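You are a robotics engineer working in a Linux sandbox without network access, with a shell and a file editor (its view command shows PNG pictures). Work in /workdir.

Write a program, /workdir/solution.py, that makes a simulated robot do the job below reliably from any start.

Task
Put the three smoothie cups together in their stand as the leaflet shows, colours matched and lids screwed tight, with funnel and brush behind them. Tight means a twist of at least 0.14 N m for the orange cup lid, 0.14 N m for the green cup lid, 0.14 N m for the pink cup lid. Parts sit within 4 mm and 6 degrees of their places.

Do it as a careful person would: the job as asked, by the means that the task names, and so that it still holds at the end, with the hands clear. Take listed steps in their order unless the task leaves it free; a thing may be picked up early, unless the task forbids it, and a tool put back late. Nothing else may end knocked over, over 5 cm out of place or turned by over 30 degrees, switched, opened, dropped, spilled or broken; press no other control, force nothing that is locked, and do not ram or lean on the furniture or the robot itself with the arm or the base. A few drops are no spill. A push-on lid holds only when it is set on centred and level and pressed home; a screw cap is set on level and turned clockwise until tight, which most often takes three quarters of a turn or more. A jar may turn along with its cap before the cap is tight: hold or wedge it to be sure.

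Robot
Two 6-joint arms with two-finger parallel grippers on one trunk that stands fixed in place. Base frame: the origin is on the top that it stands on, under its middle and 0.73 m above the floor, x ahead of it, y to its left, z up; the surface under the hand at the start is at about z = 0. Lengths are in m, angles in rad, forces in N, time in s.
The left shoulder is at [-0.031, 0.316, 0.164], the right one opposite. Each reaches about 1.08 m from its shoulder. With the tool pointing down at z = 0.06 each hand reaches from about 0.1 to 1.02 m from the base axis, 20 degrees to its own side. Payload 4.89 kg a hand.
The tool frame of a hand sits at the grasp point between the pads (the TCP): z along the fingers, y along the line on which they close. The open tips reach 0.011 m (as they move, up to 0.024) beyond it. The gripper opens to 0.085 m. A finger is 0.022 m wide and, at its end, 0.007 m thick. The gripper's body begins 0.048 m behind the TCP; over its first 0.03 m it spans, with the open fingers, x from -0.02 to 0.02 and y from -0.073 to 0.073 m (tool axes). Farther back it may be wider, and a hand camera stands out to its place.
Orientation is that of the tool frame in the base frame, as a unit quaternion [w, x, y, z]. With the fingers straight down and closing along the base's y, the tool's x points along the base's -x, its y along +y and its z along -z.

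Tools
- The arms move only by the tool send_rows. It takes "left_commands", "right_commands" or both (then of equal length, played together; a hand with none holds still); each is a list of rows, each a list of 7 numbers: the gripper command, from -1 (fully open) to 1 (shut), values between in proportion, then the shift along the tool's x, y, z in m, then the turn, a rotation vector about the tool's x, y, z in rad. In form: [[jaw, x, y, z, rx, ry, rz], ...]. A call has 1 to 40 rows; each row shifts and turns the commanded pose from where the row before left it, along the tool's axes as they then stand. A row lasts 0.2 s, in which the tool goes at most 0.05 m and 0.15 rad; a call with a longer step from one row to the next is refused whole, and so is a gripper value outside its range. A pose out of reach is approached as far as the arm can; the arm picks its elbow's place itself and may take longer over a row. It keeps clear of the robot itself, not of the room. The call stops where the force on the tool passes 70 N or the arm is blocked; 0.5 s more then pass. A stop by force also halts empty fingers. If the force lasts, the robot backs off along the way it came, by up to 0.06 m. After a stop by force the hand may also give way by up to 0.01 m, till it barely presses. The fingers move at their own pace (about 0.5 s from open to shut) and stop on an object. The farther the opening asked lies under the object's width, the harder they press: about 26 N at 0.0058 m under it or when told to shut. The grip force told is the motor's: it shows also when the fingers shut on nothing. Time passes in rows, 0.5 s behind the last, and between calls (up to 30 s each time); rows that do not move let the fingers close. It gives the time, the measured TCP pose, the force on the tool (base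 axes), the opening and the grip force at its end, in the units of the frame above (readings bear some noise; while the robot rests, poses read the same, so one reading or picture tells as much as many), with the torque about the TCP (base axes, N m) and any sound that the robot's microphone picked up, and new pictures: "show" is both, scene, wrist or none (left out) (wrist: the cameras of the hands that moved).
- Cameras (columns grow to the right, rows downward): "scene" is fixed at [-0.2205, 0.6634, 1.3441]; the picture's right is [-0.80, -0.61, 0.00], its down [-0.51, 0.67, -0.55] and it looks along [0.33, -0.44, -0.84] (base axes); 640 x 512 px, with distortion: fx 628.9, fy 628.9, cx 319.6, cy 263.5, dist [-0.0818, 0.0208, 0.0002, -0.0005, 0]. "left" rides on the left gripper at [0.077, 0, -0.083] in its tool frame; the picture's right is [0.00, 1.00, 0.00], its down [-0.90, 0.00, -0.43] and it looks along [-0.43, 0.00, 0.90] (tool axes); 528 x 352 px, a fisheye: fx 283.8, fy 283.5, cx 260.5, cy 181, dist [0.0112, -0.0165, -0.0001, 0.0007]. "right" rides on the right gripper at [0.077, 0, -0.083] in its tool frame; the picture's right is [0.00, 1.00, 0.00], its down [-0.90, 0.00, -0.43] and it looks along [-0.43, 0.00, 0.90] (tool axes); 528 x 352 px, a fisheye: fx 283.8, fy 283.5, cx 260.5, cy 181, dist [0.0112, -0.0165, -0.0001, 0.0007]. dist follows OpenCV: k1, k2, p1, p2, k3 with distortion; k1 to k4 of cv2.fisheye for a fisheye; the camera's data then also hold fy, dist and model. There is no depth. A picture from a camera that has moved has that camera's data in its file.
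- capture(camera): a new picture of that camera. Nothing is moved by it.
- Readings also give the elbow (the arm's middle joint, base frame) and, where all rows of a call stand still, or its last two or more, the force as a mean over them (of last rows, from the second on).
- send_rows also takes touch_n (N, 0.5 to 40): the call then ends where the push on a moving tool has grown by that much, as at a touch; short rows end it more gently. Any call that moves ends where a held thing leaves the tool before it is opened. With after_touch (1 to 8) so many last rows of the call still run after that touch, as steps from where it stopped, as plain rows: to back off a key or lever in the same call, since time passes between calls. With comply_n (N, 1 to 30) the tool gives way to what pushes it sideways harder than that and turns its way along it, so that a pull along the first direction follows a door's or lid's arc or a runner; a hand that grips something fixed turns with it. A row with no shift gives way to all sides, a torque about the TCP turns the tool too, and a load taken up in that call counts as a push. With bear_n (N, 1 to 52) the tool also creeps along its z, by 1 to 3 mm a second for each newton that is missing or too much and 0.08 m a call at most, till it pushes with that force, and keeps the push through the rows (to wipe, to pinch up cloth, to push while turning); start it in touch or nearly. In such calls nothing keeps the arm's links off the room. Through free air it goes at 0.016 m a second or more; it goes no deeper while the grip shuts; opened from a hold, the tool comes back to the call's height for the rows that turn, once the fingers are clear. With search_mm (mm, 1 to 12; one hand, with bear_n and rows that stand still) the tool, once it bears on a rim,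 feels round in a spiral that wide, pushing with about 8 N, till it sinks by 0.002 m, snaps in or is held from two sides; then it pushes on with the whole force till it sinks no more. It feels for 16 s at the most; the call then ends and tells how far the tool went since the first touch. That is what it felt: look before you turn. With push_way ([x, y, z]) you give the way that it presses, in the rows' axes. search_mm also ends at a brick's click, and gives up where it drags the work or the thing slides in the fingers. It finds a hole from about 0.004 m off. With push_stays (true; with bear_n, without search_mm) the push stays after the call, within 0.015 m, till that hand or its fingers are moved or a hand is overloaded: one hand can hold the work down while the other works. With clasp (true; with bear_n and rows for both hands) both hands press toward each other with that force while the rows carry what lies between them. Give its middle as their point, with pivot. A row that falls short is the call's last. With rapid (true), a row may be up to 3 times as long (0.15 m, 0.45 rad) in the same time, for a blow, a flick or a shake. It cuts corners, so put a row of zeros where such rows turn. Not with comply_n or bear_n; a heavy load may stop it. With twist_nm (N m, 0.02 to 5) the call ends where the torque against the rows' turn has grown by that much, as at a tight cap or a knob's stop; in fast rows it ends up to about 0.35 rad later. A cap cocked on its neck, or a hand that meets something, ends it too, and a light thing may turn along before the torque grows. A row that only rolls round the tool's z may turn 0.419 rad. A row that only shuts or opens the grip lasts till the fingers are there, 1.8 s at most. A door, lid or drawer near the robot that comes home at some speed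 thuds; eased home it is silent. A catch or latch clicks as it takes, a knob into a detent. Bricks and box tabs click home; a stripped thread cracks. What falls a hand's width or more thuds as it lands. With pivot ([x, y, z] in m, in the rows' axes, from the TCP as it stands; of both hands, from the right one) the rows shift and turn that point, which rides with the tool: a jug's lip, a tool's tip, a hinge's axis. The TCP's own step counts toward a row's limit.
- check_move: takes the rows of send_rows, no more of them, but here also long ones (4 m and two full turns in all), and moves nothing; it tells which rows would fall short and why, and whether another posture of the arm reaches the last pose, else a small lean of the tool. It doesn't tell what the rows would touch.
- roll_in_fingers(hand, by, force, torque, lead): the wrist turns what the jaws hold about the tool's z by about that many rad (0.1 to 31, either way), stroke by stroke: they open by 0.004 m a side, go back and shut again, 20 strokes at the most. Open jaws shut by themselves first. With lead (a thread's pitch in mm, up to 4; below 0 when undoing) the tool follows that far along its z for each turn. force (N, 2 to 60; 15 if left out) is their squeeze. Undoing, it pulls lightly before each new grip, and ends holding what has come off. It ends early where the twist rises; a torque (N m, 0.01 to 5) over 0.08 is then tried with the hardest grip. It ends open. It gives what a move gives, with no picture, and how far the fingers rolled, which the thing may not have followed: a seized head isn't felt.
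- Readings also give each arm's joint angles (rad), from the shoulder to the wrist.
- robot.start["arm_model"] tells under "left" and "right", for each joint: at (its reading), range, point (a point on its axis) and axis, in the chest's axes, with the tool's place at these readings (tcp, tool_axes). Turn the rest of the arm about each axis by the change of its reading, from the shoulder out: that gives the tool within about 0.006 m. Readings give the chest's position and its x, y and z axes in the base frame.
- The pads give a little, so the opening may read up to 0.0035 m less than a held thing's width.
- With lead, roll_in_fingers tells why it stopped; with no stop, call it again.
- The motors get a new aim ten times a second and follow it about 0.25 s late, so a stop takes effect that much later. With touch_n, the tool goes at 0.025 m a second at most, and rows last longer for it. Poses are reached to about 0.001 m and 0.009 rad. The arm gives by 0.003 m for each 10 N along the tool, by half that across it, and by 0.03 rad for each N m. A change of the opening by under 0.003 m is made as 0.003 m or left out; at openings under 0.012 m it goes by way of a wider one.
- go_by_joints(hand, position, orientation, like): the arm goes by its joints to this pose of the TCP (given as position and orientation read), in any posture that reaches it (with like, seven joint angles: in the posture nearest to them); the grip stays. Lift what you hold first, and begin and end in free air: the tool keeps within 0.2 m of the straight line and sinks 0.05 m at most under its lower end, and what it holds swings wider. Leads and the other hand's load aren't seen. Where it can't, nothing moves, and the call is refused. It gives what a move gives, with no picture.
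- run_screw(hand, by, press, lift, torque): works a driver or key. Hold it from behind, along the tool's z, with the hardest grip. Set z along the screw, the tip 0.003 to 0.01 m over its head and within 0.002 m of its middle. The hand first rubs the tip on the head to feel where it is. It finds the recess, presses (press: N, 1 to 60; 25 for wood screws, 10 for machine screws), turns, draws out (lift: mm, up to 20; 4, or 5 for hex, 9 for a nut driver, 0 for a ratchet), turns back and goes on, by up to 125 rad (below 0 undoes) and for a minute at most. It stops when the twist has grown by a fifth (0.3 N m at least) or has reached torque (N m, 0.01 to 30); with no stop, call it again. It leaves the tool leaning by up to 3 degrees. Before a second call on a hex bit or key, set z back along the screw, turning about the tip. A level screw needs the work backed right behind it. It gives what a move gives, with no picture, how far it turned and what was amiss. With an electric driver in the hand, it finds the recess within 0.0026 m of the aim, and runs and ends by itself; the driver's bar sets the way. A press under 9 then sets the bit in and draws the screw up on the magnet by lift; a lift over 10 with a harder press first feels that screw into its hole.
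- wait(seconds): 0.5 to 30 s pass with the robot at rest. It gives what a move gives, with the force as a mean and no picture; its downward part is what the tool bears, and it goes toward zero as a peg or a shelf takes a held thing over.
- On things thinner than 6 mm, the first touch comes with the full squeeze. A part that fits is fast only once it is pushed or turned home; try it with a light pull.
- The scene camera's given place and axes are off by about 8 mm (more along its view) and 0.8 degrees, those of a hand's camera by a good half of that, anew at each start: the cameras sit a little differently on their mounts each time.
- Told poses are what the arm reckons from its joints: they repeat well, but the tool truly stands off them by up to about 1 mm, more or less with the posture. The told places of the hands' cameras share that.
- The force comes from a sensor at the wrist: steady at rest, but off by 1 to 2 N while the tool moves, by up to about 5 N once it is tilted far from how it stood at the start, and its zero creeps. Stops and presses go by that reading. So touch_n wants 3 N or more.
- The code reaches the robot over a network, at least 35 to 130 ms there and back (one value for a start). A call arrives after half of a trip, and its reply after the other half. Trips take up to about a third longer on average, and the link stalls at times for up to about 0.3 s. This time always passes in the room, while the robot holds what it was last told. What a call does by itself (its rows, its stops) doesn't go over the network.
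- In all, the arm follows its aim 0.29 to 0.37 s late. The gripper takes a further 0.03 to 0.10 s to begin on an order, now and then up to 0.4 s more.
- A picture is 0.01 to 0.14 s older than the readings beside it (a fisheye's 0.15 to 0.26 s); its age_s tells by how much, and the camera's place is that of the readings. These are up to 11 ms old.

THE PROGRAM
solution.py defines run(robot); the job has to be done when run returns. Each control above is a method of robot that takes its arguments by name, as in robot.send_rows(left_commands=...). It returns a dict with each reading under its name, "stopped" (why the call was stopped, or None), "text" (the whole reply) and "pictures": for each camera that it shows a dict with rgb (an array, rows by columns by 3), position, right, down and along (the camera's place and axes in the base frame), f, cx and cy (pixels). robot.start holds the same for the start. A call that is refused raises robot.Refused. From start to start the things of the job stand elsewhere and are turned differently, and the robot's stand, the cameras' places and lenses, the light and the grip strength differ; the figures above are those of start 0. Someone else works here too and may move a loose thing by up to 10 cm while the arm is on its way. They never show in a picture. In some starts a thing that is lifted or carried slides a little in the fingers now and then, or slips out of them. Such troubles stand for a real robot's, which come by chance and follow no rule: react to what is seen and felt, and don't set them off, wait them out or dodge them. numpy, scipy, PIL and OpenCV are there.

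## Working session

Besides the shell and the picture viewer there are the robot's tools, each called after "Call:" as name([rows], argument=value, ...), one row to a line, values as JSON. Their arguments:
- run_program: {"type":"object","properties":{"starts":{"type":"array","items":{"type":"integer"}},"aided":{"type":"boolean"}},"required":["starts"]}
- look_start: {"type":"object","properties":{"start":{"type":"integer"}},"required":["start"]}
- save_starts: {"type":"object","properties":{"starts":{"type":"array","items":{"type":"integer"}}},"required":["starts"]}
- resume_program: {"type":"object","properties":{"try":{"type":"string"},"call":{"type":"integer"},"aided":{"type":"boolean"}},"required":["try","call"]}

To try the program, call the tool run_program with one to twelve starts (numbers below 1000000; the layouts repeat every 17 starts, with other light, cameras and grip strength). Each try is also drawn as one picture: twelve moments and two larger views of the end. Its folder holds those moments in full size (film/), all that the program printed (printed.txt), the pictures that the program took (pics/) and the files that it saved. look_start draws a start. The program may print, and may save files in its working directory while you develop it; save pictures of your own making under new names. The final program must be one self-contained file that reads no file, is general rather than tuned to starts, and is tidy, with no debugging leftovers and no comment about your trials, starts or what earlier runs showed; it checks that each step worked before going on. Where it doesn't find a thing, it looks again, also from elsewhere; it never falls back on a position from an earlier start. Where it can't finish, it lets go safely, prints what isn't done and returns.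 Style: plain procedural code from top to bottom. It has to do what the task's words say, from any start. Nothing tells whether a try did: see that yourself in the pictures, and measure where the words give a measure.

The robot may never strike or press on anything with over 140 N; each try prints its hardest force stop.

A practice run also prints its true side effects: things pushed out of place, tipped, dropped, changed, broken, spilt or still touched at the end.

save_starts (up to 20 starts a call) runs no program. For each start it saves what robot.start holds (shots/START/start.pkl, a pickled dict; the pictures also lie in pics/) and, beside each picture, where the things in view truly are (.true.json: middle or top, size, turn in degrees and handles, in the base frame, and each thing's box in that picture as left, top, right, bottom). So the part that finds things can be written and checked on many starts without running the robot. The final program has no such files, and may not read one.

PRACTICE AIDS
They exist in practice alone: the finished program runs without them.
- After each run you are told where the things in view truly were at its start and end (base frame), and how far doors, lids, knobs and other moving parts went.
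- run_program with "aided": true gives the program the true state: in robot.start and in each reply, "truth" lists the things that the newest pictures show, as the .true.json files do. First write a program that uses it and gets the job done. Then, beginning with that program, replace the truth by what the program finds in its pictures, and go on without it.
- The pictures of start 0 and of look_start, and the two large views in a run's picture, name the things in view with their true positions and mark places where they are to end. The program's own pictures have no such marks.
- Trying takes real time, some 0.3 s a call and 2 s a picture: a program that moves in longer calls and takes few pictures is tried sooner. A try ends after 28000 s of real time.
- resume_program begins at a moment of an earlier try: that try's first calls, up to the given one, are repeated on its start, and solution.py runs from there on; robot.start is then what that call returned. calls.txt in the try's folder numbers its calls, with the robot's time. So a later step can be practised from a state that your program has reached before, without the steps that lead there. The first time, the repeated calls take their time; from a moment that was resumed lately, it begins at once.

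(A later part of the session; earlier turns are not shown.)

```bash
cd /workdir && cat src/g_task.py
```

```text
# ---------------------------------------------------------------- finding the things

# How well colour and outline have to fit for a part to count as found.
SURE = {'cup': 0.18, 'grid': 0.3, 'lid': 0.4, 'funnel': 0.3, 'straw': 0.25, 'brush': 0.28,
        'lying cup': 0.62, 'lying funnel': 0.22, 'lying straw': 0.35}
FIND_LYING = {'cup': find_lying_cup, 'funnel': find_lying_funnel, 'straw': find_lying_straw}
LOOKOUTS = [np.array([x, y, 0.02]) for x in (0.12, 0.26, 0.4) for y in np.arange(-0.58, 0.75, 0.16)]


def spot_part(views, name, centre, radius, enough=1.0):
    """Notes a loose part's place if the views show it within this circle. Returns how sure they are, and where."""
    thing, kind = things[name], things[name]['kind']
    fit, foot = find_part(views, name, centre, radius)
    sure, axis = fit / SURE[kind], UP
    if kind in FIND_LYING and sure < 1 and (thing['foot'] is None or lying(thing['axis'])):
        fit, *pose = FIND_LYING[kind](views, name, centre, radius)
        if fit / SURE['lying ' + kind] > sure:
            sure, (foot, axis) = fit / SURE['lying ' + kind], pose
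    if sure >= enough:
        thing.update(foot=foot, axis=axis)
        if kind in THIN and not lying(axis):
            thing['foot'] = thing['holder'] = fit_holder(best_views(views, foot + 0.1 * UP, 3) or views, name)
    return sure, foot


def still_there(view, name):
    """Refines the place of a loose part. Returns whether the view shows it where it was."""
    return spot_part([view], name, things[name]['foot'], 0.012, enough=0.75)[0] >= 0.75


def look_for(robot, names, near, views, radius):
    """Finds these parts in the views, else from above doubtful places, else all over the table. Returns whether it did."""

    def covered(point):
        return any(unit(camera_of(view)[0] - point)[2] > 0.9 for view in best_views(views, point, len(views)))

    places = [near * [1, 1, 0]] + sorted(LOOKOUTS, key=lambda point: 0.4 * covered(point) + np.linalg.norm(point - near))
    visited = []
    while True:
        for name in names:
            if things[name]['foot'] is None and views:
                sure, foot = spot_part(views, name, near, radius)
                if 0.55 < sure < 1:
                    places.insert(0, foot)
        places = [place for place in places if all(np.linalg.norm(place - other) > 0.04 for other in visited)]
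        found = all(things[name]['foot'] is not None for name in names)
        if found or not places:
            return found
        near, radius = places[0], 0.22
        visited.append(near)
        views = look_at(robot, near, 0.32)


def survey(robot):
    """Finds the stand, the cameras' seats, the leaflet and the parts. Returns the rings' colours, or None.

    Until the tall things are known, the hands stay high and the shoulders don't swing over the trays.
    """
    scene.update(floor=0.18, leaflet=(0.44, 0.1, 0.4))
    for hand in HANDS:
        arms[hand]['least_pan'] = min(joints_now(hand)[0] - 0.02, -0.1)
    views = []
    for hand, out in (('left', 1), ('right', -1)):
        for x, y, z, yaw, pitch in ((0.4, 0.24, 0.35, 0, -0.6), (0.36, 0.25, 0.36, 1.57, -0.2), (0.38, 0.2, 0.34, -1.3, -0.2)):
            views += look_from(robot, hand, np.array([x, out * y, z]), tool_down(out * yaw, pitch))
    for y in (0.1, -0.05, 0.25, -0.2, 0.4):
        if calibrate(views) > 0.5:
            break
        views += look_at(robot, np.array([0.3, y, 0.03]), 0.32)
    else:
        return None
    for hand, out in (('right', -1), ('left', 1)):
        for yaw in (-2.6, -0.7, 1.2):
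            views += look_at(robot, on_stand((0, 0), 0.03), 0.28, [hand], out * yaw)
    if calibrate(views) < 0.5:
        return None
    find_leaflet(views)
    look_for(robot, [name for name in things if name not in ('funnel', *GRIDS)], on_stand((0, 0), 0), views, 1)
    for hand in HANDS:
        arms[hand]['least_pan'] = -np.pi
    found = look_for(robot, list(things), on_stand((0, 0), 0), views, 1)
    scene['floor'] = 0
    return ring_colours(views) if found else None


def find_again(robot, name, near, view):
    """Searches for a part that isn't where it was thought to be. Returns whether it was found."""
    things[name].update(foot=None, seated=False)
    scene['floor'] = 0.13
    found = look_for(robot, [name], near, [view], 0.13)
    scene['floor'] = 0
    return found


# ---------------------------------------------------------------- taking and placing

# Where a part is held while its seat is looked at: (back, aside) from the seat.
BESIDE_SEAT = ((0.055, 0.055), (0.055, -0.055), (0, 0.07), (0, -0.07), (-0.055, 0.055), (-0.055, -0.055),
               (0.08, 0), (-0.08, 0), (0.1, 0.06), (0.1, -0.06), (0.16, 0))


def holding(hand, kind):
    return abs(arms[hand]['opening'] - GRIP[kind][0]) < 0.004


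def let_go(robot, hand, gap, rise):
    arms[hand]['load'] = None
    set_gap(robot, hand, gap)
    move_by(robot, hand, rise * UP)


def release(robot, hand):
    """Opens the fingers just enough to free the held part, and raises them above it."""
    kind = arms[hand]['load'][0]
    let_go(robot, hand, release_gap(kind), hover_rise(kind))


def lower_to_touch(robot, hand):
    """Lowers the held part straight down until it rests on something."""
    p, R = arms[hand]['aim']
    move_by(robot, hand, -((p + R @ arms[hand]['load'][1][0])[2] + 0.01) * UP, step=0.005, touch_n=5)


def descend(robot, name, hand, p, R):
    """Lowers the open fingers round a part; beside a flat one they feel for what it lies on. Returns whether they are there."""
    if not lies_flat(name):
        return move_straight(robot, hand, p, R, step=0.005, touch_n=8)
    move_straight(robot, hand, p - 2 * TRAY_Z * UP, R, step=0.005, touch_n=5)
    move_by(robot, hand, 0.002 * UP)
    higher = arms[hand]['pose'][0][2] - p[2] - 0.001
    things[name]['foot'] = things[name]['foot'] + higher * UP
    return higher < 0.02


def take(robot, name, hand, pitch, yaw):
    """Picks a part up. Returns whether the hand holds it; if not, the part's place has been looked up anew."""
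    thing, arm = things[name], arms[hand]
    kind, foot = thing['kind'], thing['foot']
    hold, gap, rise = nominal_hold(name, pitch), pick_gap(kind, foot), hover_rise(kind, thing['axis'])
    p, R = tool_poses(hold, foot, thing['axis'], yaw)
    arm['gap'] = min(arm['gap'], gap)
    if not travel(robot, hand, solve_joints(hand, p + rise * UP, R)):
        return False
    view = look(robot, hand, gap)
    if not still_there(view, name):
        find_again(robot, name, foot, view)
        return False
    for other, neighbour in things.items():
        if neighbour['foot'] is not None and not neighbour['seated'] and 0.02 < np.linalg.norm(neighbour['foot'] - foot) < 0.14:
            spot_part([view], other, neighbour['foot'], 0.012)
    foot = thing['foot']
    p, R = tool_poses(hold, foot, thing['axis'], yaw)
    way_down = solve_joints(hand, p + np.linspace(0, rise, 4)[:, None] * UP, R)
    if spare_room(hand, way_down, gap, obstacles([name]), WORK_MARGIN).min() < 0:
        return False
    if move_straight(robot, hand, p + rise * UP, R) and descend(robot, name, hand, p, R):
        view = look(robot, hand, 0)
        if holding(hand, kind):
            arm['load'] = kind, gripped_hold(view, name)
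            move_by(robot, hand, first_lift(kind, foot))
            if holding(hand, kind) and not arm['stopped']:
                thing['foot'] = None
                return True
    let_go(robot, hand, gap, rise)
    find_again(robot, name, foot, look(robot, hand))
    return False


def seat_of(name):
    """Where a part's foot belongs: on its place in the stand, or on the part that it goes onto."""
    thing = things[name]
    below = things[thing['onto']]['foot'] if thing['onto'] else on_stand(thing['place'], 0)
    return np.array([below[0], below[1], SEATED[thing['kind']]])


def sight_seat(views, name):
    """Refines from these views where a part has to go. Returns whether they show its seat."""
    seen = refit_stand(views)
    return refit_seated(views, things[name]['onto']) if things[name]['onto'] else seen


def view_seat(robot, name, hand, yaw):
    """Carries a part to where the camera sees its seat beside it, and returns that view; None if there is none."""
    kind, hold = arms[hand]['load']
    for back, aside in BESIDE_SEAT:
        centre = seat_of(name) * [1, 1, 0]
        p, R = tool_poses(hold, centre + 0.215 * UP - back * heading(yaw) + aside * heading(yaw + np.pi / 2), UP, yaw)
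        goal, load = solve_joints(hand, p, R), load_balls(kind, *hold)
        if spare_room(hand, goal[None], GRIP[kind][0], obstacles(), TRAVEL_MARGIN, load, other_arm_balls(hand))[0] < 0:
            continue
        if visible(view_from(hand, p, R), centre + ENTRY[kind] * UP + 0.033 * heading(YAWS), ()).mean() < 0.7:
            continue
        arrived = travel(robot, hand, goal)
        if not holding(hand, kind):
            return None
        if arrived:
            view = look(robot, hand)
            if sight_seat([view], name):
                return view
    return None


def lower(robot, hand, target, depth, yaw):
    """Lowers the held part into a seat this deep, feeling for the opening if it stays on the rim. Returns whether it is in."""
    arm = arms[hand]
    kind, hold = arm['load']
    p, R = tool_poses(hold, target, UP, yaw)
    move_straight(robot, hand, p + (depth + 0.008) * UP, R)
    for feel in (False, False, True):
        if feel:
            send(robot, hand, [arm['aim']] * 3, bear_n=6, search_mm=5, push_way=(-hold[1]).tolist())
            arm['aim'] = arm['pose']
        move_by(robot, hand, min(p[2] - 0.006 - arm['aim'][0][2], -0.001) * UP, step=0.005, touch_n=5)
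        if not holding(hand, kind):
            return False
        if arm['pose'][0][2] - p[2] < np.clip(depth / 2, 0.004, 0.016):
            return True
    move_by(robot, hand, (p[2] + depth + 0.02 - arm['aim'][0][2]) * UP)
    return False


def put_in_seat(robot, name, hand, yaw):
    """Brings the held part into its seat, looking anew if it doesn't go in. Returns whether it is in."""
    arm, kind = arms[hand], things[name]['kind']
    depth = ENTRY[kind] - SEATED[kind]
    for _ in range(3):
        first = view_seat(robot, name, hand, yaw)
        if not holding(hand, kind):
            return False
        views = [] if first is None else [first]
        if views:
            arm['load'] = kind, carried_hold(views, kind, arm['load'][1])
        p, R = tool_poses(arm['load'][1], seat_of(name), UP, yaw)
        arrived = travel(robot, hand, solve_joints(hand, p + (depth + 0.02) * UP, R))
        views.append(look(robot, hand))
        if not holding(hand, kind):
            return False
        if arrived and (sight_seat(views, name) or first is not None):
            arm['load'] = kind, carried_hold(views, kind, arm['load'][1])
            if lower(robot, hand, seat_of(name), depth, yaw):
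                return True
    return False


def set_down_depth(kind):
    """How far a part sinks into its holder, or how far its foot may hang lower than it is thought to."""
    return height_of('holder') if kind in THIN else 0.012


def set_down(robot, name, hand, foot, yaw):
    """Stands the held part at a free place, or back in its holder, and lets go."""
    arm, kind = arms[hand], things[name]['kind']
    above = foot + (set_down_depth(kind) + 0.02) * UP
    if travel(robot, hand, solve_joints(hand, *tool_poses(arm['load'][1], above, UP, yaw))):
        view = look(robot, hand)
        if holding(hand, kind):
            arm['load'] = kind, carried_hold([view], kind, arm['load'][1])
            move_straight(robot, hand, *tool_poses(arm['load'][1], above, UP, yaw))
            if kind in THIN:
                lower(robot, hand, foot, set_down_depth(kind), yaw)
    if holding(hand, kind):
        lower_to_touch(robot, hand)
    release(robot, hand)


def pick_up(robot, name, target, depth, failed):
    """Takes a part in a way that also suits its target, preferring ways that haven't failed. Returns that way, or None."""
    before = things[name]['foot']
    way, aside = plan_transfer(name, target, depth, failed)
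    if way is None:
        withdraw(robot)
        way, aside = plan_transfer(name, target, depth, failed)
    if way is None:
        return None
    follow(robot, OTHER[way[0]], aside)
    if take(robot, name, *way[:3]):
        return way
    if things[name]['foot'] is not None and np.linalg.norm(things[name]['foot'] - before) < 0.003:
        failed.append(way[:3])
    return None


def free_spots(name):
    """Level places that other parts have left, where this one can be stood."""
    spots = [thing['home'] for thing in things.values() if thing['kind'] not in THIN]
    return [spot for spot in spots if tube_distance(spot[None] + 0.01 * UP, obstacles([name]))[0] > 0.04]


def shift_part(robot, name, spots):
    """Stands a part upright at one of these spots. Returns whether it stands there."""
    thing, failed, depth = things[name], [], set_down_depth(things[name]['kind'])
    for spot in spots * 3:
        if thing['foot'] is not None and transfer_options(name, spot, depth, obstacles([name])):
            way = pick_up(robot, name, spot, depth, failed)
            if way:
                set_down(robot, name, way[0], spot, way[3])
                if not find_again(robot, name, spot, look(robot, way[0])):
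                    return False
                if level_distance(thing['foot'], spot) < 0.03 and not lying(thing['axis']):
                    return True
    return False


def make_way(robot, name):
    """Moves one of the loose parts that hem this one in to a free spot. Returns whether it did."""
    if things[name]['foot'] is None:
        return False
    grip = things[name]['foot'] + GRIP[things[name]['kind']][1] * things[name]['axis']
    distances = {other: level_distance(thing['foot'], grip) for other, thing in things.items()
                 if other != name and thing['foot'] is not None and not thing['seated']}
    return any(shift_part(robot, other, [spot for spot in free_spots(other) if level_distance(spot, grip) > 0.1])
               for other in sorted(distances, key=distances.get) if distances[other] < 0.1)


def seat_part(robot, name):
    """Moves a part into its seat, if need be by way of a free spot, and checks it. Returns the hand that did it, or None."""
    thing, failed = things[name], []
    kind = thing['kind']
    depth = ENTRY[kind] - SEATED[kind]
    for _ in range(10):
        if thing['foot'] is None:
            return None
        if lying(thing['axis']) or not transfer_options(name, seat_of(name), depth, obstacles([name])):
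            if shift_part(robot, name, free_spots(name)) or make_way(robot, name):
                continue
            return None
        start = thing['foot']
        way = pick_up(robot, name, seat_of(name), depth, failed)
        if way is None:
            continue
        hand, _, take_yaw, give_yaw = way
        if put_in_seat(robot, name, hand, give_yaw):
            release(robot, hand)
            thing.update(foot=seat_of(name), seated=True)
            if check_seated(robot, name, [look(robot, hand)]):
                return hand
            if find_again(robot, name, seat_of(name), look(robot, hand)):
                continue
            thing.update(foot=seat_of(name), seated=True)
            return hand
        if holding(hand, kind):
            set_down(robot, name, hand, start, take_yaw)
            failed.append(way[:3])
        else:
            let_go(robot, hand, pick_gap(kind, start), hover_rise(kind))
        find_again(robot, name, arms[hand]['pose'][0], look(robot, hand))
    return None


def check_seated(robot, name, views):
    """Whether these views, or else new ones from other sides, show a part in its seat."""
    for yaw in (None, 0.0, 2.1, -2.1):
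        if yaw is not None:
            views = look_at(robot, things[name]['foot'] + height_of(things[name]['kind']) * UP, 0.2, yaw=yaw)
        if views:
            refit_stand(views)
            if refit_seated(views, name):
                return True
    return False


def free_grids(robot, last_cup):
    """Moves to a free spot each grid that an arm could no longer get at with the last cup in the stand."""
    cup = part_tubes('cup', seat_of(last_cup))
    target, depth = on_stand(RINGS[1], SEATED['grid']), ENTRY['grid'] - SEATED['grid']

    def within_reach(name, foot):
        here, things[name]['foot'] = things[name]['foot'], foot
        options = transfer_options(name, target, depth, obstacles([name, last_cup]) + cup, pan=0.3)
        things[name]['foot'] = here
        return bool(options)

    for name in GRIDS:
        if not within_reach(name, things[name]['foot']):
            shift_part(robot, name, [spot for spot in free_spots(name) if within_reach(name, spot)])


# ---------------------------------------------------------------- screwing

TWIST, PRESS, LEAD, LID_HOME = 0.22, 35, 0.004, 0.118


def press(robot, hand, force, rest):
    """Moves the tool up or down until it bears down with about this force beyond the reading at rest."""
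    for _ in range(5):
        missing = force - (arms[hand]['force'][2] - rest)
        if abs(missing) < 5:
            break
        move_by(robot, hand, -0.0003 * missing * UP, step=0.005)


def twist(robot, hand, angle, step):
    """Turns the tool clockwise, sinking with the thread, until the twist has grown. Returns how far it turned."""
    p, R = arms[hand]['aim']
    before = solve_joints(hand, *arms[hand]['pose'])[5]
    poses = [(p - a * LEAD / (2 * np.pi) * UP, R @ Rotation.from_rotvec(a * UP).as_matrix()) for a in np.arange(step, angle, step)]
    send(robot, hand, poses, twist_nm=TWIST)
    return SIDE[hand] * (solve_joints(hand, *arms[hand]['pose'])[5] - before)


def screw_lid(robot, name, hand):
    """Screws a lid tight, pressing it so that the cup doesn't turn along. Returns whether it is tight and down."""
    thing = things[name]
    for _ in range(7):
        arm = arms[hand]
        knob = thing['foot'] - tool_down(0.0) @ nominal_hold(name, 0.0)[0] - 0.002 * UP
        goal = solve_joints(hand, knob + 0.035 * UP, tool_down(0.0))
        goal[5] = -2.8 * SIDE[hand]
        if spare_room(hand, goal[None], 0.06, obstacles(), WORK_MARGIN)[0] < 0 or not travel(robot, hand, goal):
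            hand = OTHER[hand]
            continue
        before = thing['foot']
        sight_lid(look(robot, hand, 0.06), name)
        knob = knob + thing['foot'] - before
        move_straight(robot, hand, knob, arm_frames(hand, goal)[1], step=0.012)
        set_gap(robot, hand, 0)
        tight, rest = False, arm['force'][2]
        if holding(hand, 'lid'):
            press(robot, hand, PRESS, rest)
            turned = twist(robot, hand, 5.6, 0.149)
            while arm['stopped'] and turned < 5.1 and not tight:
                press(robot, hand, PRESS + 3, rest)
                more = twist(robot, hand, 0.54, 0.035)
                turned, tight = turned + more, arm['stopped'] and more < 0.2
            press(robot, hand, 0, rest)
        let_go(robot, hand, 0.06, hover_rise('lid'))
        if sight_lid(look(robot, hand), name) and tight:
            return thing['foot'][2] < LID_HOME + 0.0025
    return False


def sight_lid(view, name):
    """Refines the place and the height of a lid on its cup. Returns whether it was seen there."""
    refit_stand([view])
    foot, _, share = fit_pose([view], 'lid', things[name]['foot'], np.eye(3), [0.004, 0.004, 0.005, 0, 0, 0], obstacles([name]))
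    if share > 0.45:
        things[name]['foot'] = foot
    return share > 0.45


# ---------------------------------------------------------------- the job

def prepare(robot):
    """Sets up the arms and the list of parts, in the order in which they are best told apart."""
    for hand in HANDS:
        arms[hand] = dict(base=np.array(robot.start['chest position']) + robot.start['arm_model'][hand]['point'][0],
                          lens=robot.start['pictures'][hand], mount=np.zeros(6), gap=OPEN, load=None)
    take_readings(robot.start)
    for arm in arms.values():
        arm['aim'] = arm['pose']
    parts = [(f'{colour} {kind}', kind, colour) for kind in ('lid', 'straw', 'cup') for colour in COLOURS]
    parts += [('brush', 'brush', 'white'), ('funnel', 'funnel', 'white')] + [(name, 'grid', 'white') for name in GRIDS]
    for name, kind, colour in parts:
        things[name] = dict(kind=kind, colour=colour, foot=None, axis=UP, seated=False, place=None, onto=None, loose=kind == 'lid')


def assemble(robot, colours):
    """Follows the leaflet step by step, up to the first step that fails."""
    for thing in things.values():
        thing['home'] = thing['foot']
    for name, place in (('funnel', PEG), ('brush', SOCKET)):
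        things[name]['place'] = place
        if not seat_part(robot, name):
            return
    for colour, ring in reversed(list(zip(colours, RINGS))):
        things[f'{colour} cup']['place'] = ring
        if ring == RINGS[0]:
            free_grids(robot, f'{colour} cup')
        if not seat_part(robot, f'{colour} cup'):
            return
    empty = [f'{colour} cup' for colour in colours]
    for name in GRIDS:
        for cup in empty:
            things[name]['onto'] = cup
            if seat_part(robot, name):
                empty.remove(cup)
                break
        else:
            return
    for colour in colours:
        name = f'{colour} lid'
        things[name]['onto'] = f'{colour} cup'
        hand = seat_part(robot, name)
        if not hand or not screw_lid(robot, name, hand):
            return
        things[name]['loose'] = False
    for colour in colours:
        things[f'{colour} straw']['onto'] = f'{colour} lid'
        if not seat_part(robot, f'{colour} straw'):
            return


def inspect(robot):
    """Takes a last look at the parts that show from above."""
    views = look_at(robot, on_stand((0, 0), 0.12), 0.3)
    for name, thing in things.items():
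        if thing['seated'] and thing['kind'] not in ('cup', 'grid'):
            thing['seated'] = check_seated(robot, name, views)


def run(robot):
    prepare(robot)
    try:
        colours = survey(robot)
        if colours:
            assemble(robot, colours)
            inspect(robot)
    except robot.Refused as refusal:
        print('A move was refused:', refusal)
        for hand in HANDS:
            if arms[hand]['load']:
                lower_to_touch(robot, hand)
                release(robot, hand)
    withdraw(robot)
    undone = [f'{name} not in place' for name, thing in things.items() if not thing['seated']]
    undone += [f'{name} not tight' for name, thing in things.items() if thing['loose']]
    print('Not done: ' + ', '.join(undone) if undone else 'All parts are in place and the lids are tight.')
```

```bash
cd /workdir && cat src/e_parts.py && cat tmp/st.py && cat tmp/t_str1.py && cat tmp/fake.py
```

```text
# ---------------------------------------------------------------- the parts

TABLE = np.array([[0, 0.58], [-0.7, 0.82]])
SHADES = COLOURS + ('white',)
# Where a part shows its colour: (height, inner radius, outer radius).
PATCHES = {'cup': [(0.02, 0, 0.028), (0.06, 0, 0.03), (0.11, 0, 0.032)],
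           'lid': [(0.01, 0, 0.036), (0.03, 0, 0.036)],
           'straw': [(0.06, 0, 0.005), (0.11, 0, 0.005), (0.16, 0, 0.005)],
           'brush': [(0.12, 0, 0.005), (0.135, 0, 0.005), (0.15, 0, 0.005)],
           'funnel': [(0.054, 0.025, 0.03)], 'grid': [(0.004, 0, 0.029), (0.004, 0.022, 0.029)]}


def colour_map(views, points):
    """The colour shares at these points, weighted toward the views that see them steeply and from near by."""
    total, weights = 0, 1
    for view in views:
        pixels, ray = project(view, points), camera_of(view)[0] - points
        weight = (in_sight(view, points, pixels) * np.maximum(ray[..., 2], 0) ** 2 / np.sum(ray ** 2, -1) ** 2.5)[..., None]
        total, weights = total + weight * sample(view['colours'], pixels), weights + weight
    return total / weights


def ring_mean(layer, inner, outer):
    distance = np.linalg.norm(np.mgrid[-25:26, -25:26], axis=0) * CELL
    ring = (distance >= inner) & (distance <= outer)
    return cv2.filter2D(layer, -1, ring / ring.sum())


def part_map(views, cells, name):
    """For each cell, how well the colours in the views fit this part standing upright there."""
    scores = []
    for z, inner, outer in PATCHES[things[name]['kind']]:
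        layer = colour_map(views, cells + z * UP)[..., SHADES.index(things[name]['colour'])]
        scores.append(ring_mean(layer, inner, outer) - ring_mean(layer, outer + 0.004, outer + 0.012))
    return (np.mean(scores, 0) + np.min(scores, 0)) / 2


def vacant(cells, name):
    """The cells where nothing else is known to stand."""
    free = (leaflet_distance(cells) > 0.01) & (tube_distance(cells, stand_tubes(scene['stand'])) > 0)
    for other, thing in things.items():
        if other != name and thing['foot'] is not None:
            free &= level_distance(cells, thing['foot']) > 0.04
    return free


def best_views(views, point, count):
    """The views that show this point from nearest by."""
    views = [view for view in views if visible(view, point[None], ())[0]]
    return sorted(views, key=lambda view: np.linalg.norm(camera_of(view)[0] - point))[:count]


def fit_standing(views, name, foot, reach):
    """Fits a part that stands upright near this foot. Returns the share of its outline that was found, and its foot."""
    foot, _, share = fit_pose(views, things[name]['kind'], foot, np.eye(3), [reach, reach, 0, 0, 0, 0], obstacles([name]))
    return share, foot


def cells_round(centre, radius):
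    return table_cells(*np.clip(centre[:2, None] + [-radius, radius], TABLE[:, :1], TABLE[:, 1:]))


def level_distance(a, b):
    return np.linalg.norm((a - b)[..., :2], axis=-1)


def find_part(views, name, centre, radius):
    """How sure the views are of the likeliest place of a standing part within this circle, and its foot there."""
    kind = things[name]['kind']
    cells = cells_round(centre, radius + 0.05) + TRAY_Z * UP
    score = part_map(views, cells, name) * vacant(cells, name) * (level_distance(cells, centre) < radius)
    sure, foot = 0, None
    for _ in range(3):
        place, colour = cells.reshape(-1, 3)[score.argmax()], score.max()
        near = best_views(views, place + height_of(kind) * UP, 3)
        for level in (place, place - TRAY_Z * UP) if near and colour > sure else ():
            share, fitted = fit_standing(near, name, level, 0.008)
            if colour * share > sure:
                sure, foot = colour * share, fitted
        score[np.linalg.norm(cells - place, axis=-1) < 0.025] = 0
    return sure, foot


def find_lying_cup(views, name, centre, radius):
    """How sure the views are of a cup that lies on its side with its foot within this circle, its foot and its axis."""
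    cells = cells_round(centre, radius + 0.13) + 0.035 * UP
    layer = colour_map(views, cells)[..., SHADES.index(things[name]['colour'])]
    score = ring_mean(layer, 0, 0.05) * vacant(cells, name)
    best = 0, None, UP
    for _ in range(2):
        around = level_distance(cells, cells.reshape(-1, 3)[score.argmax()]) < 0.08
        patch = cells[around & (layer > 0.5)]
        near = best_views(views, patch.mean(0), 3) if len(patch) * CELL ** 2 > 0.003 else []
        for end in (-1, 1) if near else ():
            axis = end * np.linalg.eigh(np.cov(patch.T))[1][:, -1]
            frame = np.column_stack([UP, np.cross(axis, UP), axis])
            foot, frame, share = fit_pose(near, 'lying cup', patch.mean(0) - 0.0575 * axis, frame,
                                          [0.003, 0.008, 0.014, 0.25, 0, 0], obstacles([name]), 0.0575)
            if share > best[0] and level_distance(foot, centre) < radius:
                best = share, foot, frame[:, 2]
        score[around] = 0
    return best


def find_lying_straw(views, name, centre, radius):
    """The same for a straw. It falls away from its holder, so the nearer end is its foot."""
    half = height_of('straw') / 2
    cells = cells_round(centre, radius + 2 * half) + (TRAY_Z + GRIP['straw'][0] / 2) * UP
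    layer = colour_map(views, cells)[..., SHADES.index(things[name]['colour'])]
    narrow = ring_mean(layer, 0, 0.004) - ring_mean(layer, 0.009, 0.014)
    axes = heading(np.arange(40) * np.pi / 40)
    scores = np.array([np.sort([shifted(narrow, t * half * axis) for t in np.linspace(-0.9, 0.9, 9)], 0)[:5].mean(0) for axis in axes])
    turn, row, column = np.unravel_index(scores.argmax(), scores.shape)
    middle = cells[row, column]
    axis = axes[turn] * np.sign(axes[turn] @ (middle - things[name].get('holder', centre)))
    foot, frame, share = fit_pose(views[-1:], 'straw', middle - half * axis, np.column_stack([UP, np.cross(axis, UP), axis]),
                                  [0, 0.004, 0.012, 0.05, 0, 0], obstacles([name]), half)
    return (share * scores.max(), foot, frame[:, 2]) if level_distance(foot, centre) < radius else (0, None, UP)


def profile_map(view, cells, frames):
    """For each of these frames and each cell, how clearly the view shows the profile of the funnel lying there."""
    pixels, middle = project(view, cells), height_of('funnel') / 2 * UP
    slope_x, slope_y = np.gradient(np.log(sample(view['image'], pixels) + 20), axis=(0, 1))
    edges = np.sum((slope_x + 1j * slope_y) ** 2, -1) * in_sight(view, cells, pixels)
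    edges /= np.abs(edges) + 0.012
    lines = [([0, side * narrow, low], [0, side * wide, high], 1)
             for low, high, narrow, wide in WALLS['lying funnel'] for side in (-1, 1)]
    lines += [([0, -0.75 * radius, z], [0, 0.75 * radius, z], 3) for z, radius, _ in CIRCLES['lying funnel']]
    scores = np.ones((len(frames), *edges.shape))
    for score, frame in zip(scores, frames):
        for start, end, width in lines:
            points = (np.linspace(start, end, 4) - middle) @ frame.T
            along = unit(points[1, :2] - points[0, :2]) @ [1, 1j]
            layer = cv2.dilate(np.maximum(-np.real(edges / along ** 2), 0), np.ones((width, width)))
            score *= np.mean([shifted(layer, point) for point in points], 0)
    return scores


def profile_clearness(view, foot, frame):
    """How clearly all of the lying funnel's walls and ends show as edges that run their way."""
    points, pixels, normals, _ = drawn_outline(view, 'lying funnel', foot, frame, ())
    if not len(points):
        return 0
    across, along = (np.linalg.norm(sample(view['image'], pixels + way) - sample(view['image'], pixels - way), axis=1)
                     for way in (1.3 * normals, 1.3 * normals[:, ::-1] * [1, -1]))
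    clear, z = np.maximum(across - along, 0) / (across + 8), points[:, 2]
    lines = [(z >= low) & (z <= high) & (side * points[:, 1] > 0) for low, high, _, _ in WALLS['lying funnel'] for side in (-1, 1)]
    lines += [z == height for height, _, _ in CIRCLES['lying funnel']]
    return np.prod([clear[line].sum() / max(line.sum(), 6) for line in lines]) ** (1 / len(lines))


def find_lying_funnel(views, name, centre, radius):
    """The same as for a cup; but the funnel mirrors the colours round it, and so is known by its profile."""
    view, middle, foot, axis = views[-1], height_of('funnel') / 2, things[name]['foot'], things[name]['axis']
    guesses = []
    if foot is not None and lying(axis):
        guesses.append((foot + middle * axis, tool_down(np.arctan2(axis[1], axis[0]), np.arccos(-axis[2]))))
    cells = cells_round(centre, radius + 0.08) + 0.028 * UP
    frames = tool_down(YAWS, 0 * YAWS + np.pi / 2 + 0.28)
    scores = profile_map(view, cells, frames) * (level_distance(cells, centre) < radius + middle)
    for _ in range(4):
        turn, row, column = np.unravel_index(scores.argmax(), scores.shape)
        guesses.append((cells[row, column], frames[turn]))
        scores[np.cos(YAWS - YAWS[turn]) > 0.8] *= level_distance(cells, cells[row, column]) > 0.02
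    best = 0, None, UP
    for place, frame in guesses:
        foot, frame, share = fit_pose([view], 'lying funnel', place - middle * frame[:, 2], frame,
                                      [0.002, 0.005, 0.009, 0.15, 0.15, 0], (), middle)
        sure = share * profile_clearness(view, foot, frame) ** 2
        if sure > best[0] and level_distance(foot, centre) < radius:
            best = sure, foot, frame[:, 2]
    return best


def fit_holder(views, name):
    """Where the holder of a straw or of the brush stands."""
    kind, foot = things[name]['kind'], things[name]['foot'] * [1, 1, 0] + TRAY_Z * UP
    fitted, _, share = fit_pose(views, 'holder', foot, np.eye(3), [0.004, 0.004, 0, 0, 0, 0], part_tubes(kind, foot))
    return fitted if share > 0.5 else foot


def fit_held(views, kind, hold, reach, pivot=0.0, tubes=()):
    """Fits a held part near its hold. Returns the share of its outline that was found, and the hold that fits."""
    p, R = views[-1]['p'], views[-1]['R']
    views = [dict(views[-1], image=view['image'], load=[]) for view in views]
    ahead = unit(np.cross([0, 1, 0], hold[1]))
    frame = np.column_stack([ahead, np.cross(hold[1], ahead), hold[1]])
    foot, frame, share = fit_pose(views, kind, p + R @ hold[0], R @ frame, reach, tubes, pivot)
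    return share, (R.T @ (foot - p), R.T @ frame[:, 2])


def gripped_hold(view, name):
    """The hold on a part that has just been gripped where it stands."""
    kind, foot, axis = (things[name][key] for key in ('kind', 'foot', 'axis'))
    hold = view['R'].T @ (foot - view['p']), view['R'].T @ axis
    reach = [0, 0, 0, 0.025, 0.025, 0] if kind in THIN else [0.004, 0.004, 0, 0, 0, 0]
    share, fitted = fit_held([view], kind, hold, reach, 0, obstacles([name]))
    return fitted if share > 0.4 else hold


def carried_hold(views, kind, hold):
    """The hold as the views show it: as it was, unless a slide and tilt between the pads fit clearly better."""
    pivot = ((finger_reach(GRIP[kind][0]) - 0.011) * UP - hold[0]) @ hold[1]
    kept = fit_held(views, kind, hold, [0.0005, 0.0005, 0, 0, 0.01, 0], pivot)
    slid = fit_held(views, kind, kept[1], [0 if kind in THIN else 0.003, 0.0003, 0.015, 0, 0.16, 0], pivot)
    return slid[1] if slid[0] > kept[0] + 0.1 else kept[1]


def move_stand(stand):
    """Gives the stand a new pose; what is seated in it goes along."""
    (old_origin, old_frame), (origin, frame) = stand_pose(scene['stand']), stand_pose(stand)
    for thing in things.values():
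        if thing['seated']:
            thing['foot'] = origin + frame @ old_frame.T @ (thing['foot'] - old_origin)
    scene['stand'] = stand


def refit_stand(views):
    """Fits the stand where it was, or else wherever the last view shows it. Returns whether it was found."""
    before = scene['stand']
    for anywhere in (False, True):
        move_stand(spot_stand(views[-1])[1] if anywhere else before)
        reach = [0.012, 0.012, 0, 0, 0, 0.06]
        origin, frame, share = fit_pose(views, 'stand', *stand_pose(scene['stand']), reach, obstacles(['stand']))
        if share > (0.5 if anywhere else 0.38):
            move_stand(np.array([origin[0], origin[1], np.arctan2(frame[1, 0], frame[0, 0])]))
            return True
    move_stand(before)
    return False


def refit_seated(views, name):
    """Fits a part in its seat. Returns whether it is there."""
    share, foot = fit_standing(views, name, things[name]['foot'], 0.004)
    if share > 0.45:
        things[name]['foot'] = foot
    return share > 0.45


def find_leaflet(views):
    """Narrows the room kept free for the leaflet down to where the front edge of its white foot is seen."""
    cells = table_cells((0.3, 0.66), (-0.6, 0.7))
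    white = colour_map(views, cells)[..., 3]
    edge = cv2.blur(shifted(white, (0.02, 0)) - shifted(white, (-0.02, 0)), (int(0.42 / CELL), int(0.04 / CELL)))
    x, y, _ = cells.reshape(-1, 3)[edge.argmax()]
    if edge.max() > 0.5:
        scene['leaflet'] = x - 0.01, y, 0.225


def ring_colours(views):
    """The colour that each ring of the stand is marked with."""
    shares = colour_map(views, np.array([[on_stand(at, 0.015) for at in DOTS]]))[0, :, :3]
    return [COLOURS[i] for i in linear_sum_assignment(-shares)[1]]
"""restore program state from a log.pkl entry"""
import glob,pickle,copy,cv2,numpy as np,functools
def program():
    G={}; exec(''.join(open(f).read() for f in sorted(glob.glob('/workdir/src/?_*.py'))),G); return G
@functools.lru_cache(4)
def log(run): return pickle.load(open(glob.glob(f'/workdir/runs/{run}/log.pkl')[0],'rb'))
START=pickle.load(open('/workdir/shots/0/start.pkl','rb'))
def pic(e):
    d=dict(e['pic']); d['rgb']=cv2.imdecode(d.pop('png'),cv2.IMREAD_UNCHANGED); return d
def restore(G,run,n,mounts=None):
    L=log(run); e=L[n]; A=G['arms']
    for i,h in enumerate(('left','right')):
        pose=e['pose'] if e['hand']==h else e['other']
        lens=pic([x for x in L if x['hand']==h][0])
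        A[h]=dict(base=np.array(START['chest position'])+START['arm_model'][h]['point'][0],lens=lens,mount=(mounts or e['mounts'])[i],gap=e['opening'] if e['hand']==h else 0.06,opening=e['opening'] if e['hand']==h else 0.06,load=e['load'] if e['hand']==h else None,pose=pose,aim=pose,least_pan=-np.pi)
    G['things'].clear(); G['things'].update(copy.deepcopy(e['things'])); G['scene'].clear(); G['scene'].update(copy.deepcopy(e['scene']))
    return G['make_view'](e['hand'],pic(e))
def truth(run,n,name): return [t for t in log(run)[n]['truth'] if name in t['name']]
import sys,time; sys.path.insert(0,'/workdir/tmp')
import st, numpy as np
np.set_printoptions(precision=4,suppress=True,linewidth=200)
G=st.program(); UP=G['UP']; run='036_start140'; name='orange straw'
L=st.log(run); L.append(dict([x for x in st.log('034_start140') if x['hand']=='left'][0],tag=''))
for n in (2,3,4,5):
    v=st.restore(G,run,n); G['scene']['floor']=0
    t0=time.time(); r=G['find_lying_straw']([v],name,G['arms']['right']['pose'][0],0.22); print(n,r,r[1] is not None and r[1]+0.086*r[2],round(time.time()-t0,1))
v=st.restore(G,run,3); G['scene']['floor']=0
print(G['spot_part']([v],name,G['arms']['right']['pose'][0],0.22))
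for spot in G['free_spots'](name):
    o=G['transfer_options'](name,spot,0.045,G['obstacles']([name])); print(spot,len(o),[(round(x[0],2),x[1],x[2]) for x in o[:3]])
import sys,time,pickle,io,contextlib; sys.path.insert(0,'/workdir/tmp')
import glob
src=''.join(open(f).read() for f in sorted(glob.glob('/workdir/src/?_*.py')))
from lay import LAY
import copy
STUB='''
FAKE=True
def foot_of(t): return np.array([*t['centre'][:2],t['foot_top_z'][0]])
def kind_of(t): return ([c for c in ('tray','stand','leaflet','hopper','grid','lid','funnel','brush','straw','cup') if c in t['name']])[0]
def make_view(hand,picture): return view_from(hand,*arms[hand]['pose'])
def calibrate(views):
    t=[t for t in WORLD if kind_of(t)=='stand'][0]; scene['stand']=np.array([*t['centre'][:2],np.radians(t['yaw']+90)]); return 0.8
def find_leaflet(views):
    t=[t for t in WORLD if kind_of(t)=='leaflet']
    scene['leaflet']=(t[0]['centre'][0]-0.105,t[0]['centre'][1],0.225) if t else LEAF
def find_part(views,name,centre,radius):
    th=things[name]
    for t in WORLD:
        f=foot_of(t)
        if kind_of(t)==th['kind'] and (th['colour']=='white' or th['colour'] in t['name']) and np.linalg.norm((f-centre)[:2] if len(centre)>2 else f[:2]-centre)<radius and vacant(f[None],name)[0]:
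            top=f+height_of(th['kind'])*UP
            if any(unit(camera_of(v)[0]-f)[2]>0.8 for v in best_views(views,top,20)): return 0.5,f
            if radius<0.02 and best_views(views,top,20): return 0.5,f
            if best_views(views,top,20): return 0.15,f
    return 0,None
def find_lying_cup(views,name,centre,radius): return 0,None,UP
def find_lying_funnel(view,centre,radius): return 0,None,UP
def fit_holder(views,name): return things[name]['foot']
def gripped_hold(view,name): return view['R'].T@(things[name]['foot']-view['p']),view['R'].T@UP
def carried_hold(views,kind,hold): return hold
def refit_stand(views): return True
def refit_seated(views,name): return True
def ring_colours(views): return list(COLOURS)
'''
def one(s,edit=None):
    G={}; exec(src,G); exec(STUB,G); np=G['np']; Rotation=G['Rotation']
    exec("def sight_lid(view,name):\n    things[name]['foot']=things[name]['foot']*[1,1,0]+[0,0,0.118]; return True",G)
    exec(open('/workdir/tmp/trace.py').read(),G); G['LEAF']={1:(.441,.096,.225),6:(.492,.181,.225),7:(.503,.213,.225),8:(.502,.104,.225),9:(.44,.156,.225),10:(.488,.182,.225),11:(.501,.205,.225),12:(.494,.134,.225)}.get(s,(.49,.1,.225))
    class Robot:
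        def __init__(S):
            S.start=pickle.load(open(f'/workdir/shots/{s}/start.pkl','rb')); S.T=G['WORLD']=copy.deepcopy(list(LAY[s].values())); S.P={}; S.gap={}; S.held={}; S.rows=0; S.calls=0
            if edit: edit(S.T)
            for h in ('left','right'):
                w,x,y,z=S.start[h+'_orientation']; S.P[h]=(np.array(S.start[h+'_position']),Rotation.from_quat([x,y,z,w]).as_matrix()); S.gap[h]=0.085; S.held[h]=None
        def reply(S,stop=None,pic=None):
            r={'stopped':stop,'text':'','clock':S.rows*0.2+S.calls*0.6,'pictures':{}}; S.calls+=1
            if pic: r['pictures'][pic]={'rgb':np.zeros((2,2,3),np.uint8)}
            for h in S.P:
                x,y,z,w=Rotation.from_matrix(S.P[h][1]).as_quat(); r.update({h+'_position':S.P[h][0].round(4).tolist(),h+'_orientation':[w,x,y,z],h+'_finger_gap':S.gap[h],h+'_force':[0,0,max(0,(S.held[h][3]-S.P[h][0][2])/0.0003) if S.held[h] and S.held[h][2] else 0]})
            return r
        def capture(S,camera): return S.reply(pic=camera)
        def send_rows(S,show=None,touch_n=None,twist_nm=None,**k):
            h='left' if 'left_commands' in k else 'right'; rows=k[h+'_commands']; assert 0<len(rows)<=40
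            for r in rows[:1 if twist_nm else 40]:
                assert np.linalg.norm(r[1:4])<=0.05 and np.linalg.norm(r[4:])<=0.15,r
                p,R=S.P[h]; S.P[h]=(p+R@r[1:4],R@Rotation.from_rotvec(r[4:]).as_matrix()); S.rows+=1
            if touch_n==8: touch_n=None
            if touch_n: S.P[h]=(S.P[h][0]+[0,0,0.006],S.P[h][1])
            p,R=S.P[h]; g=0.085*(1-rows[-1][0])/2
            if g==0 and S.held[h] is None:
                t=min([t for t in S.T if G['kind_of'](t) in G['GRIP']],key=lambda t:np.linalg.norm(np.array([*t['centre'][:2],t['foot_top_z'][1]-(0.07 if 'brush' in t['name'] else 0)])-p))
                kind=G['kind_of'](t)
                S.held[h]=(t,R.T@(np.array(t['centre'])-p),t['foot_top_z'][0]>0.1 and kind=='lid',p[2]); S.gap[h]=G['GRIP'][kind][0]
            if S.held[h] and not S.held[h][2]:
                t,c,_,_=S.held[h]; c=p+R@c; dz=c[2]-t['centre'][2]; t['centre']=list(c); t['foot_top_z']=[z+dz for z in t['foot_top_z']]
            if g>0: S.held[h]=None; S.gap[h]=g
            return S.reply('touch' if touch_n or twist_nm else None)
    robot=Robot(); out=io.StringIO(); t0=time.time()
    with contextlib.redirect_stdout(out): G['run'](robot)
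    print(s,'%.0fs'%(time.time()-t0),'survey views',sum(l['tag'].startswith('survey') for l in G['LOG']),out.getvalue().replace('\n',' ').replace('All parts are in place and the lids are tight.','OK'),flush=True)
    return G['LINES']
if __name__=='__main__':
    for s in map(int,sys.argv[1:]):
        open(f'/workdir/tmp/fake{s}.txt','w').write('\n'.join(one(s)))
```

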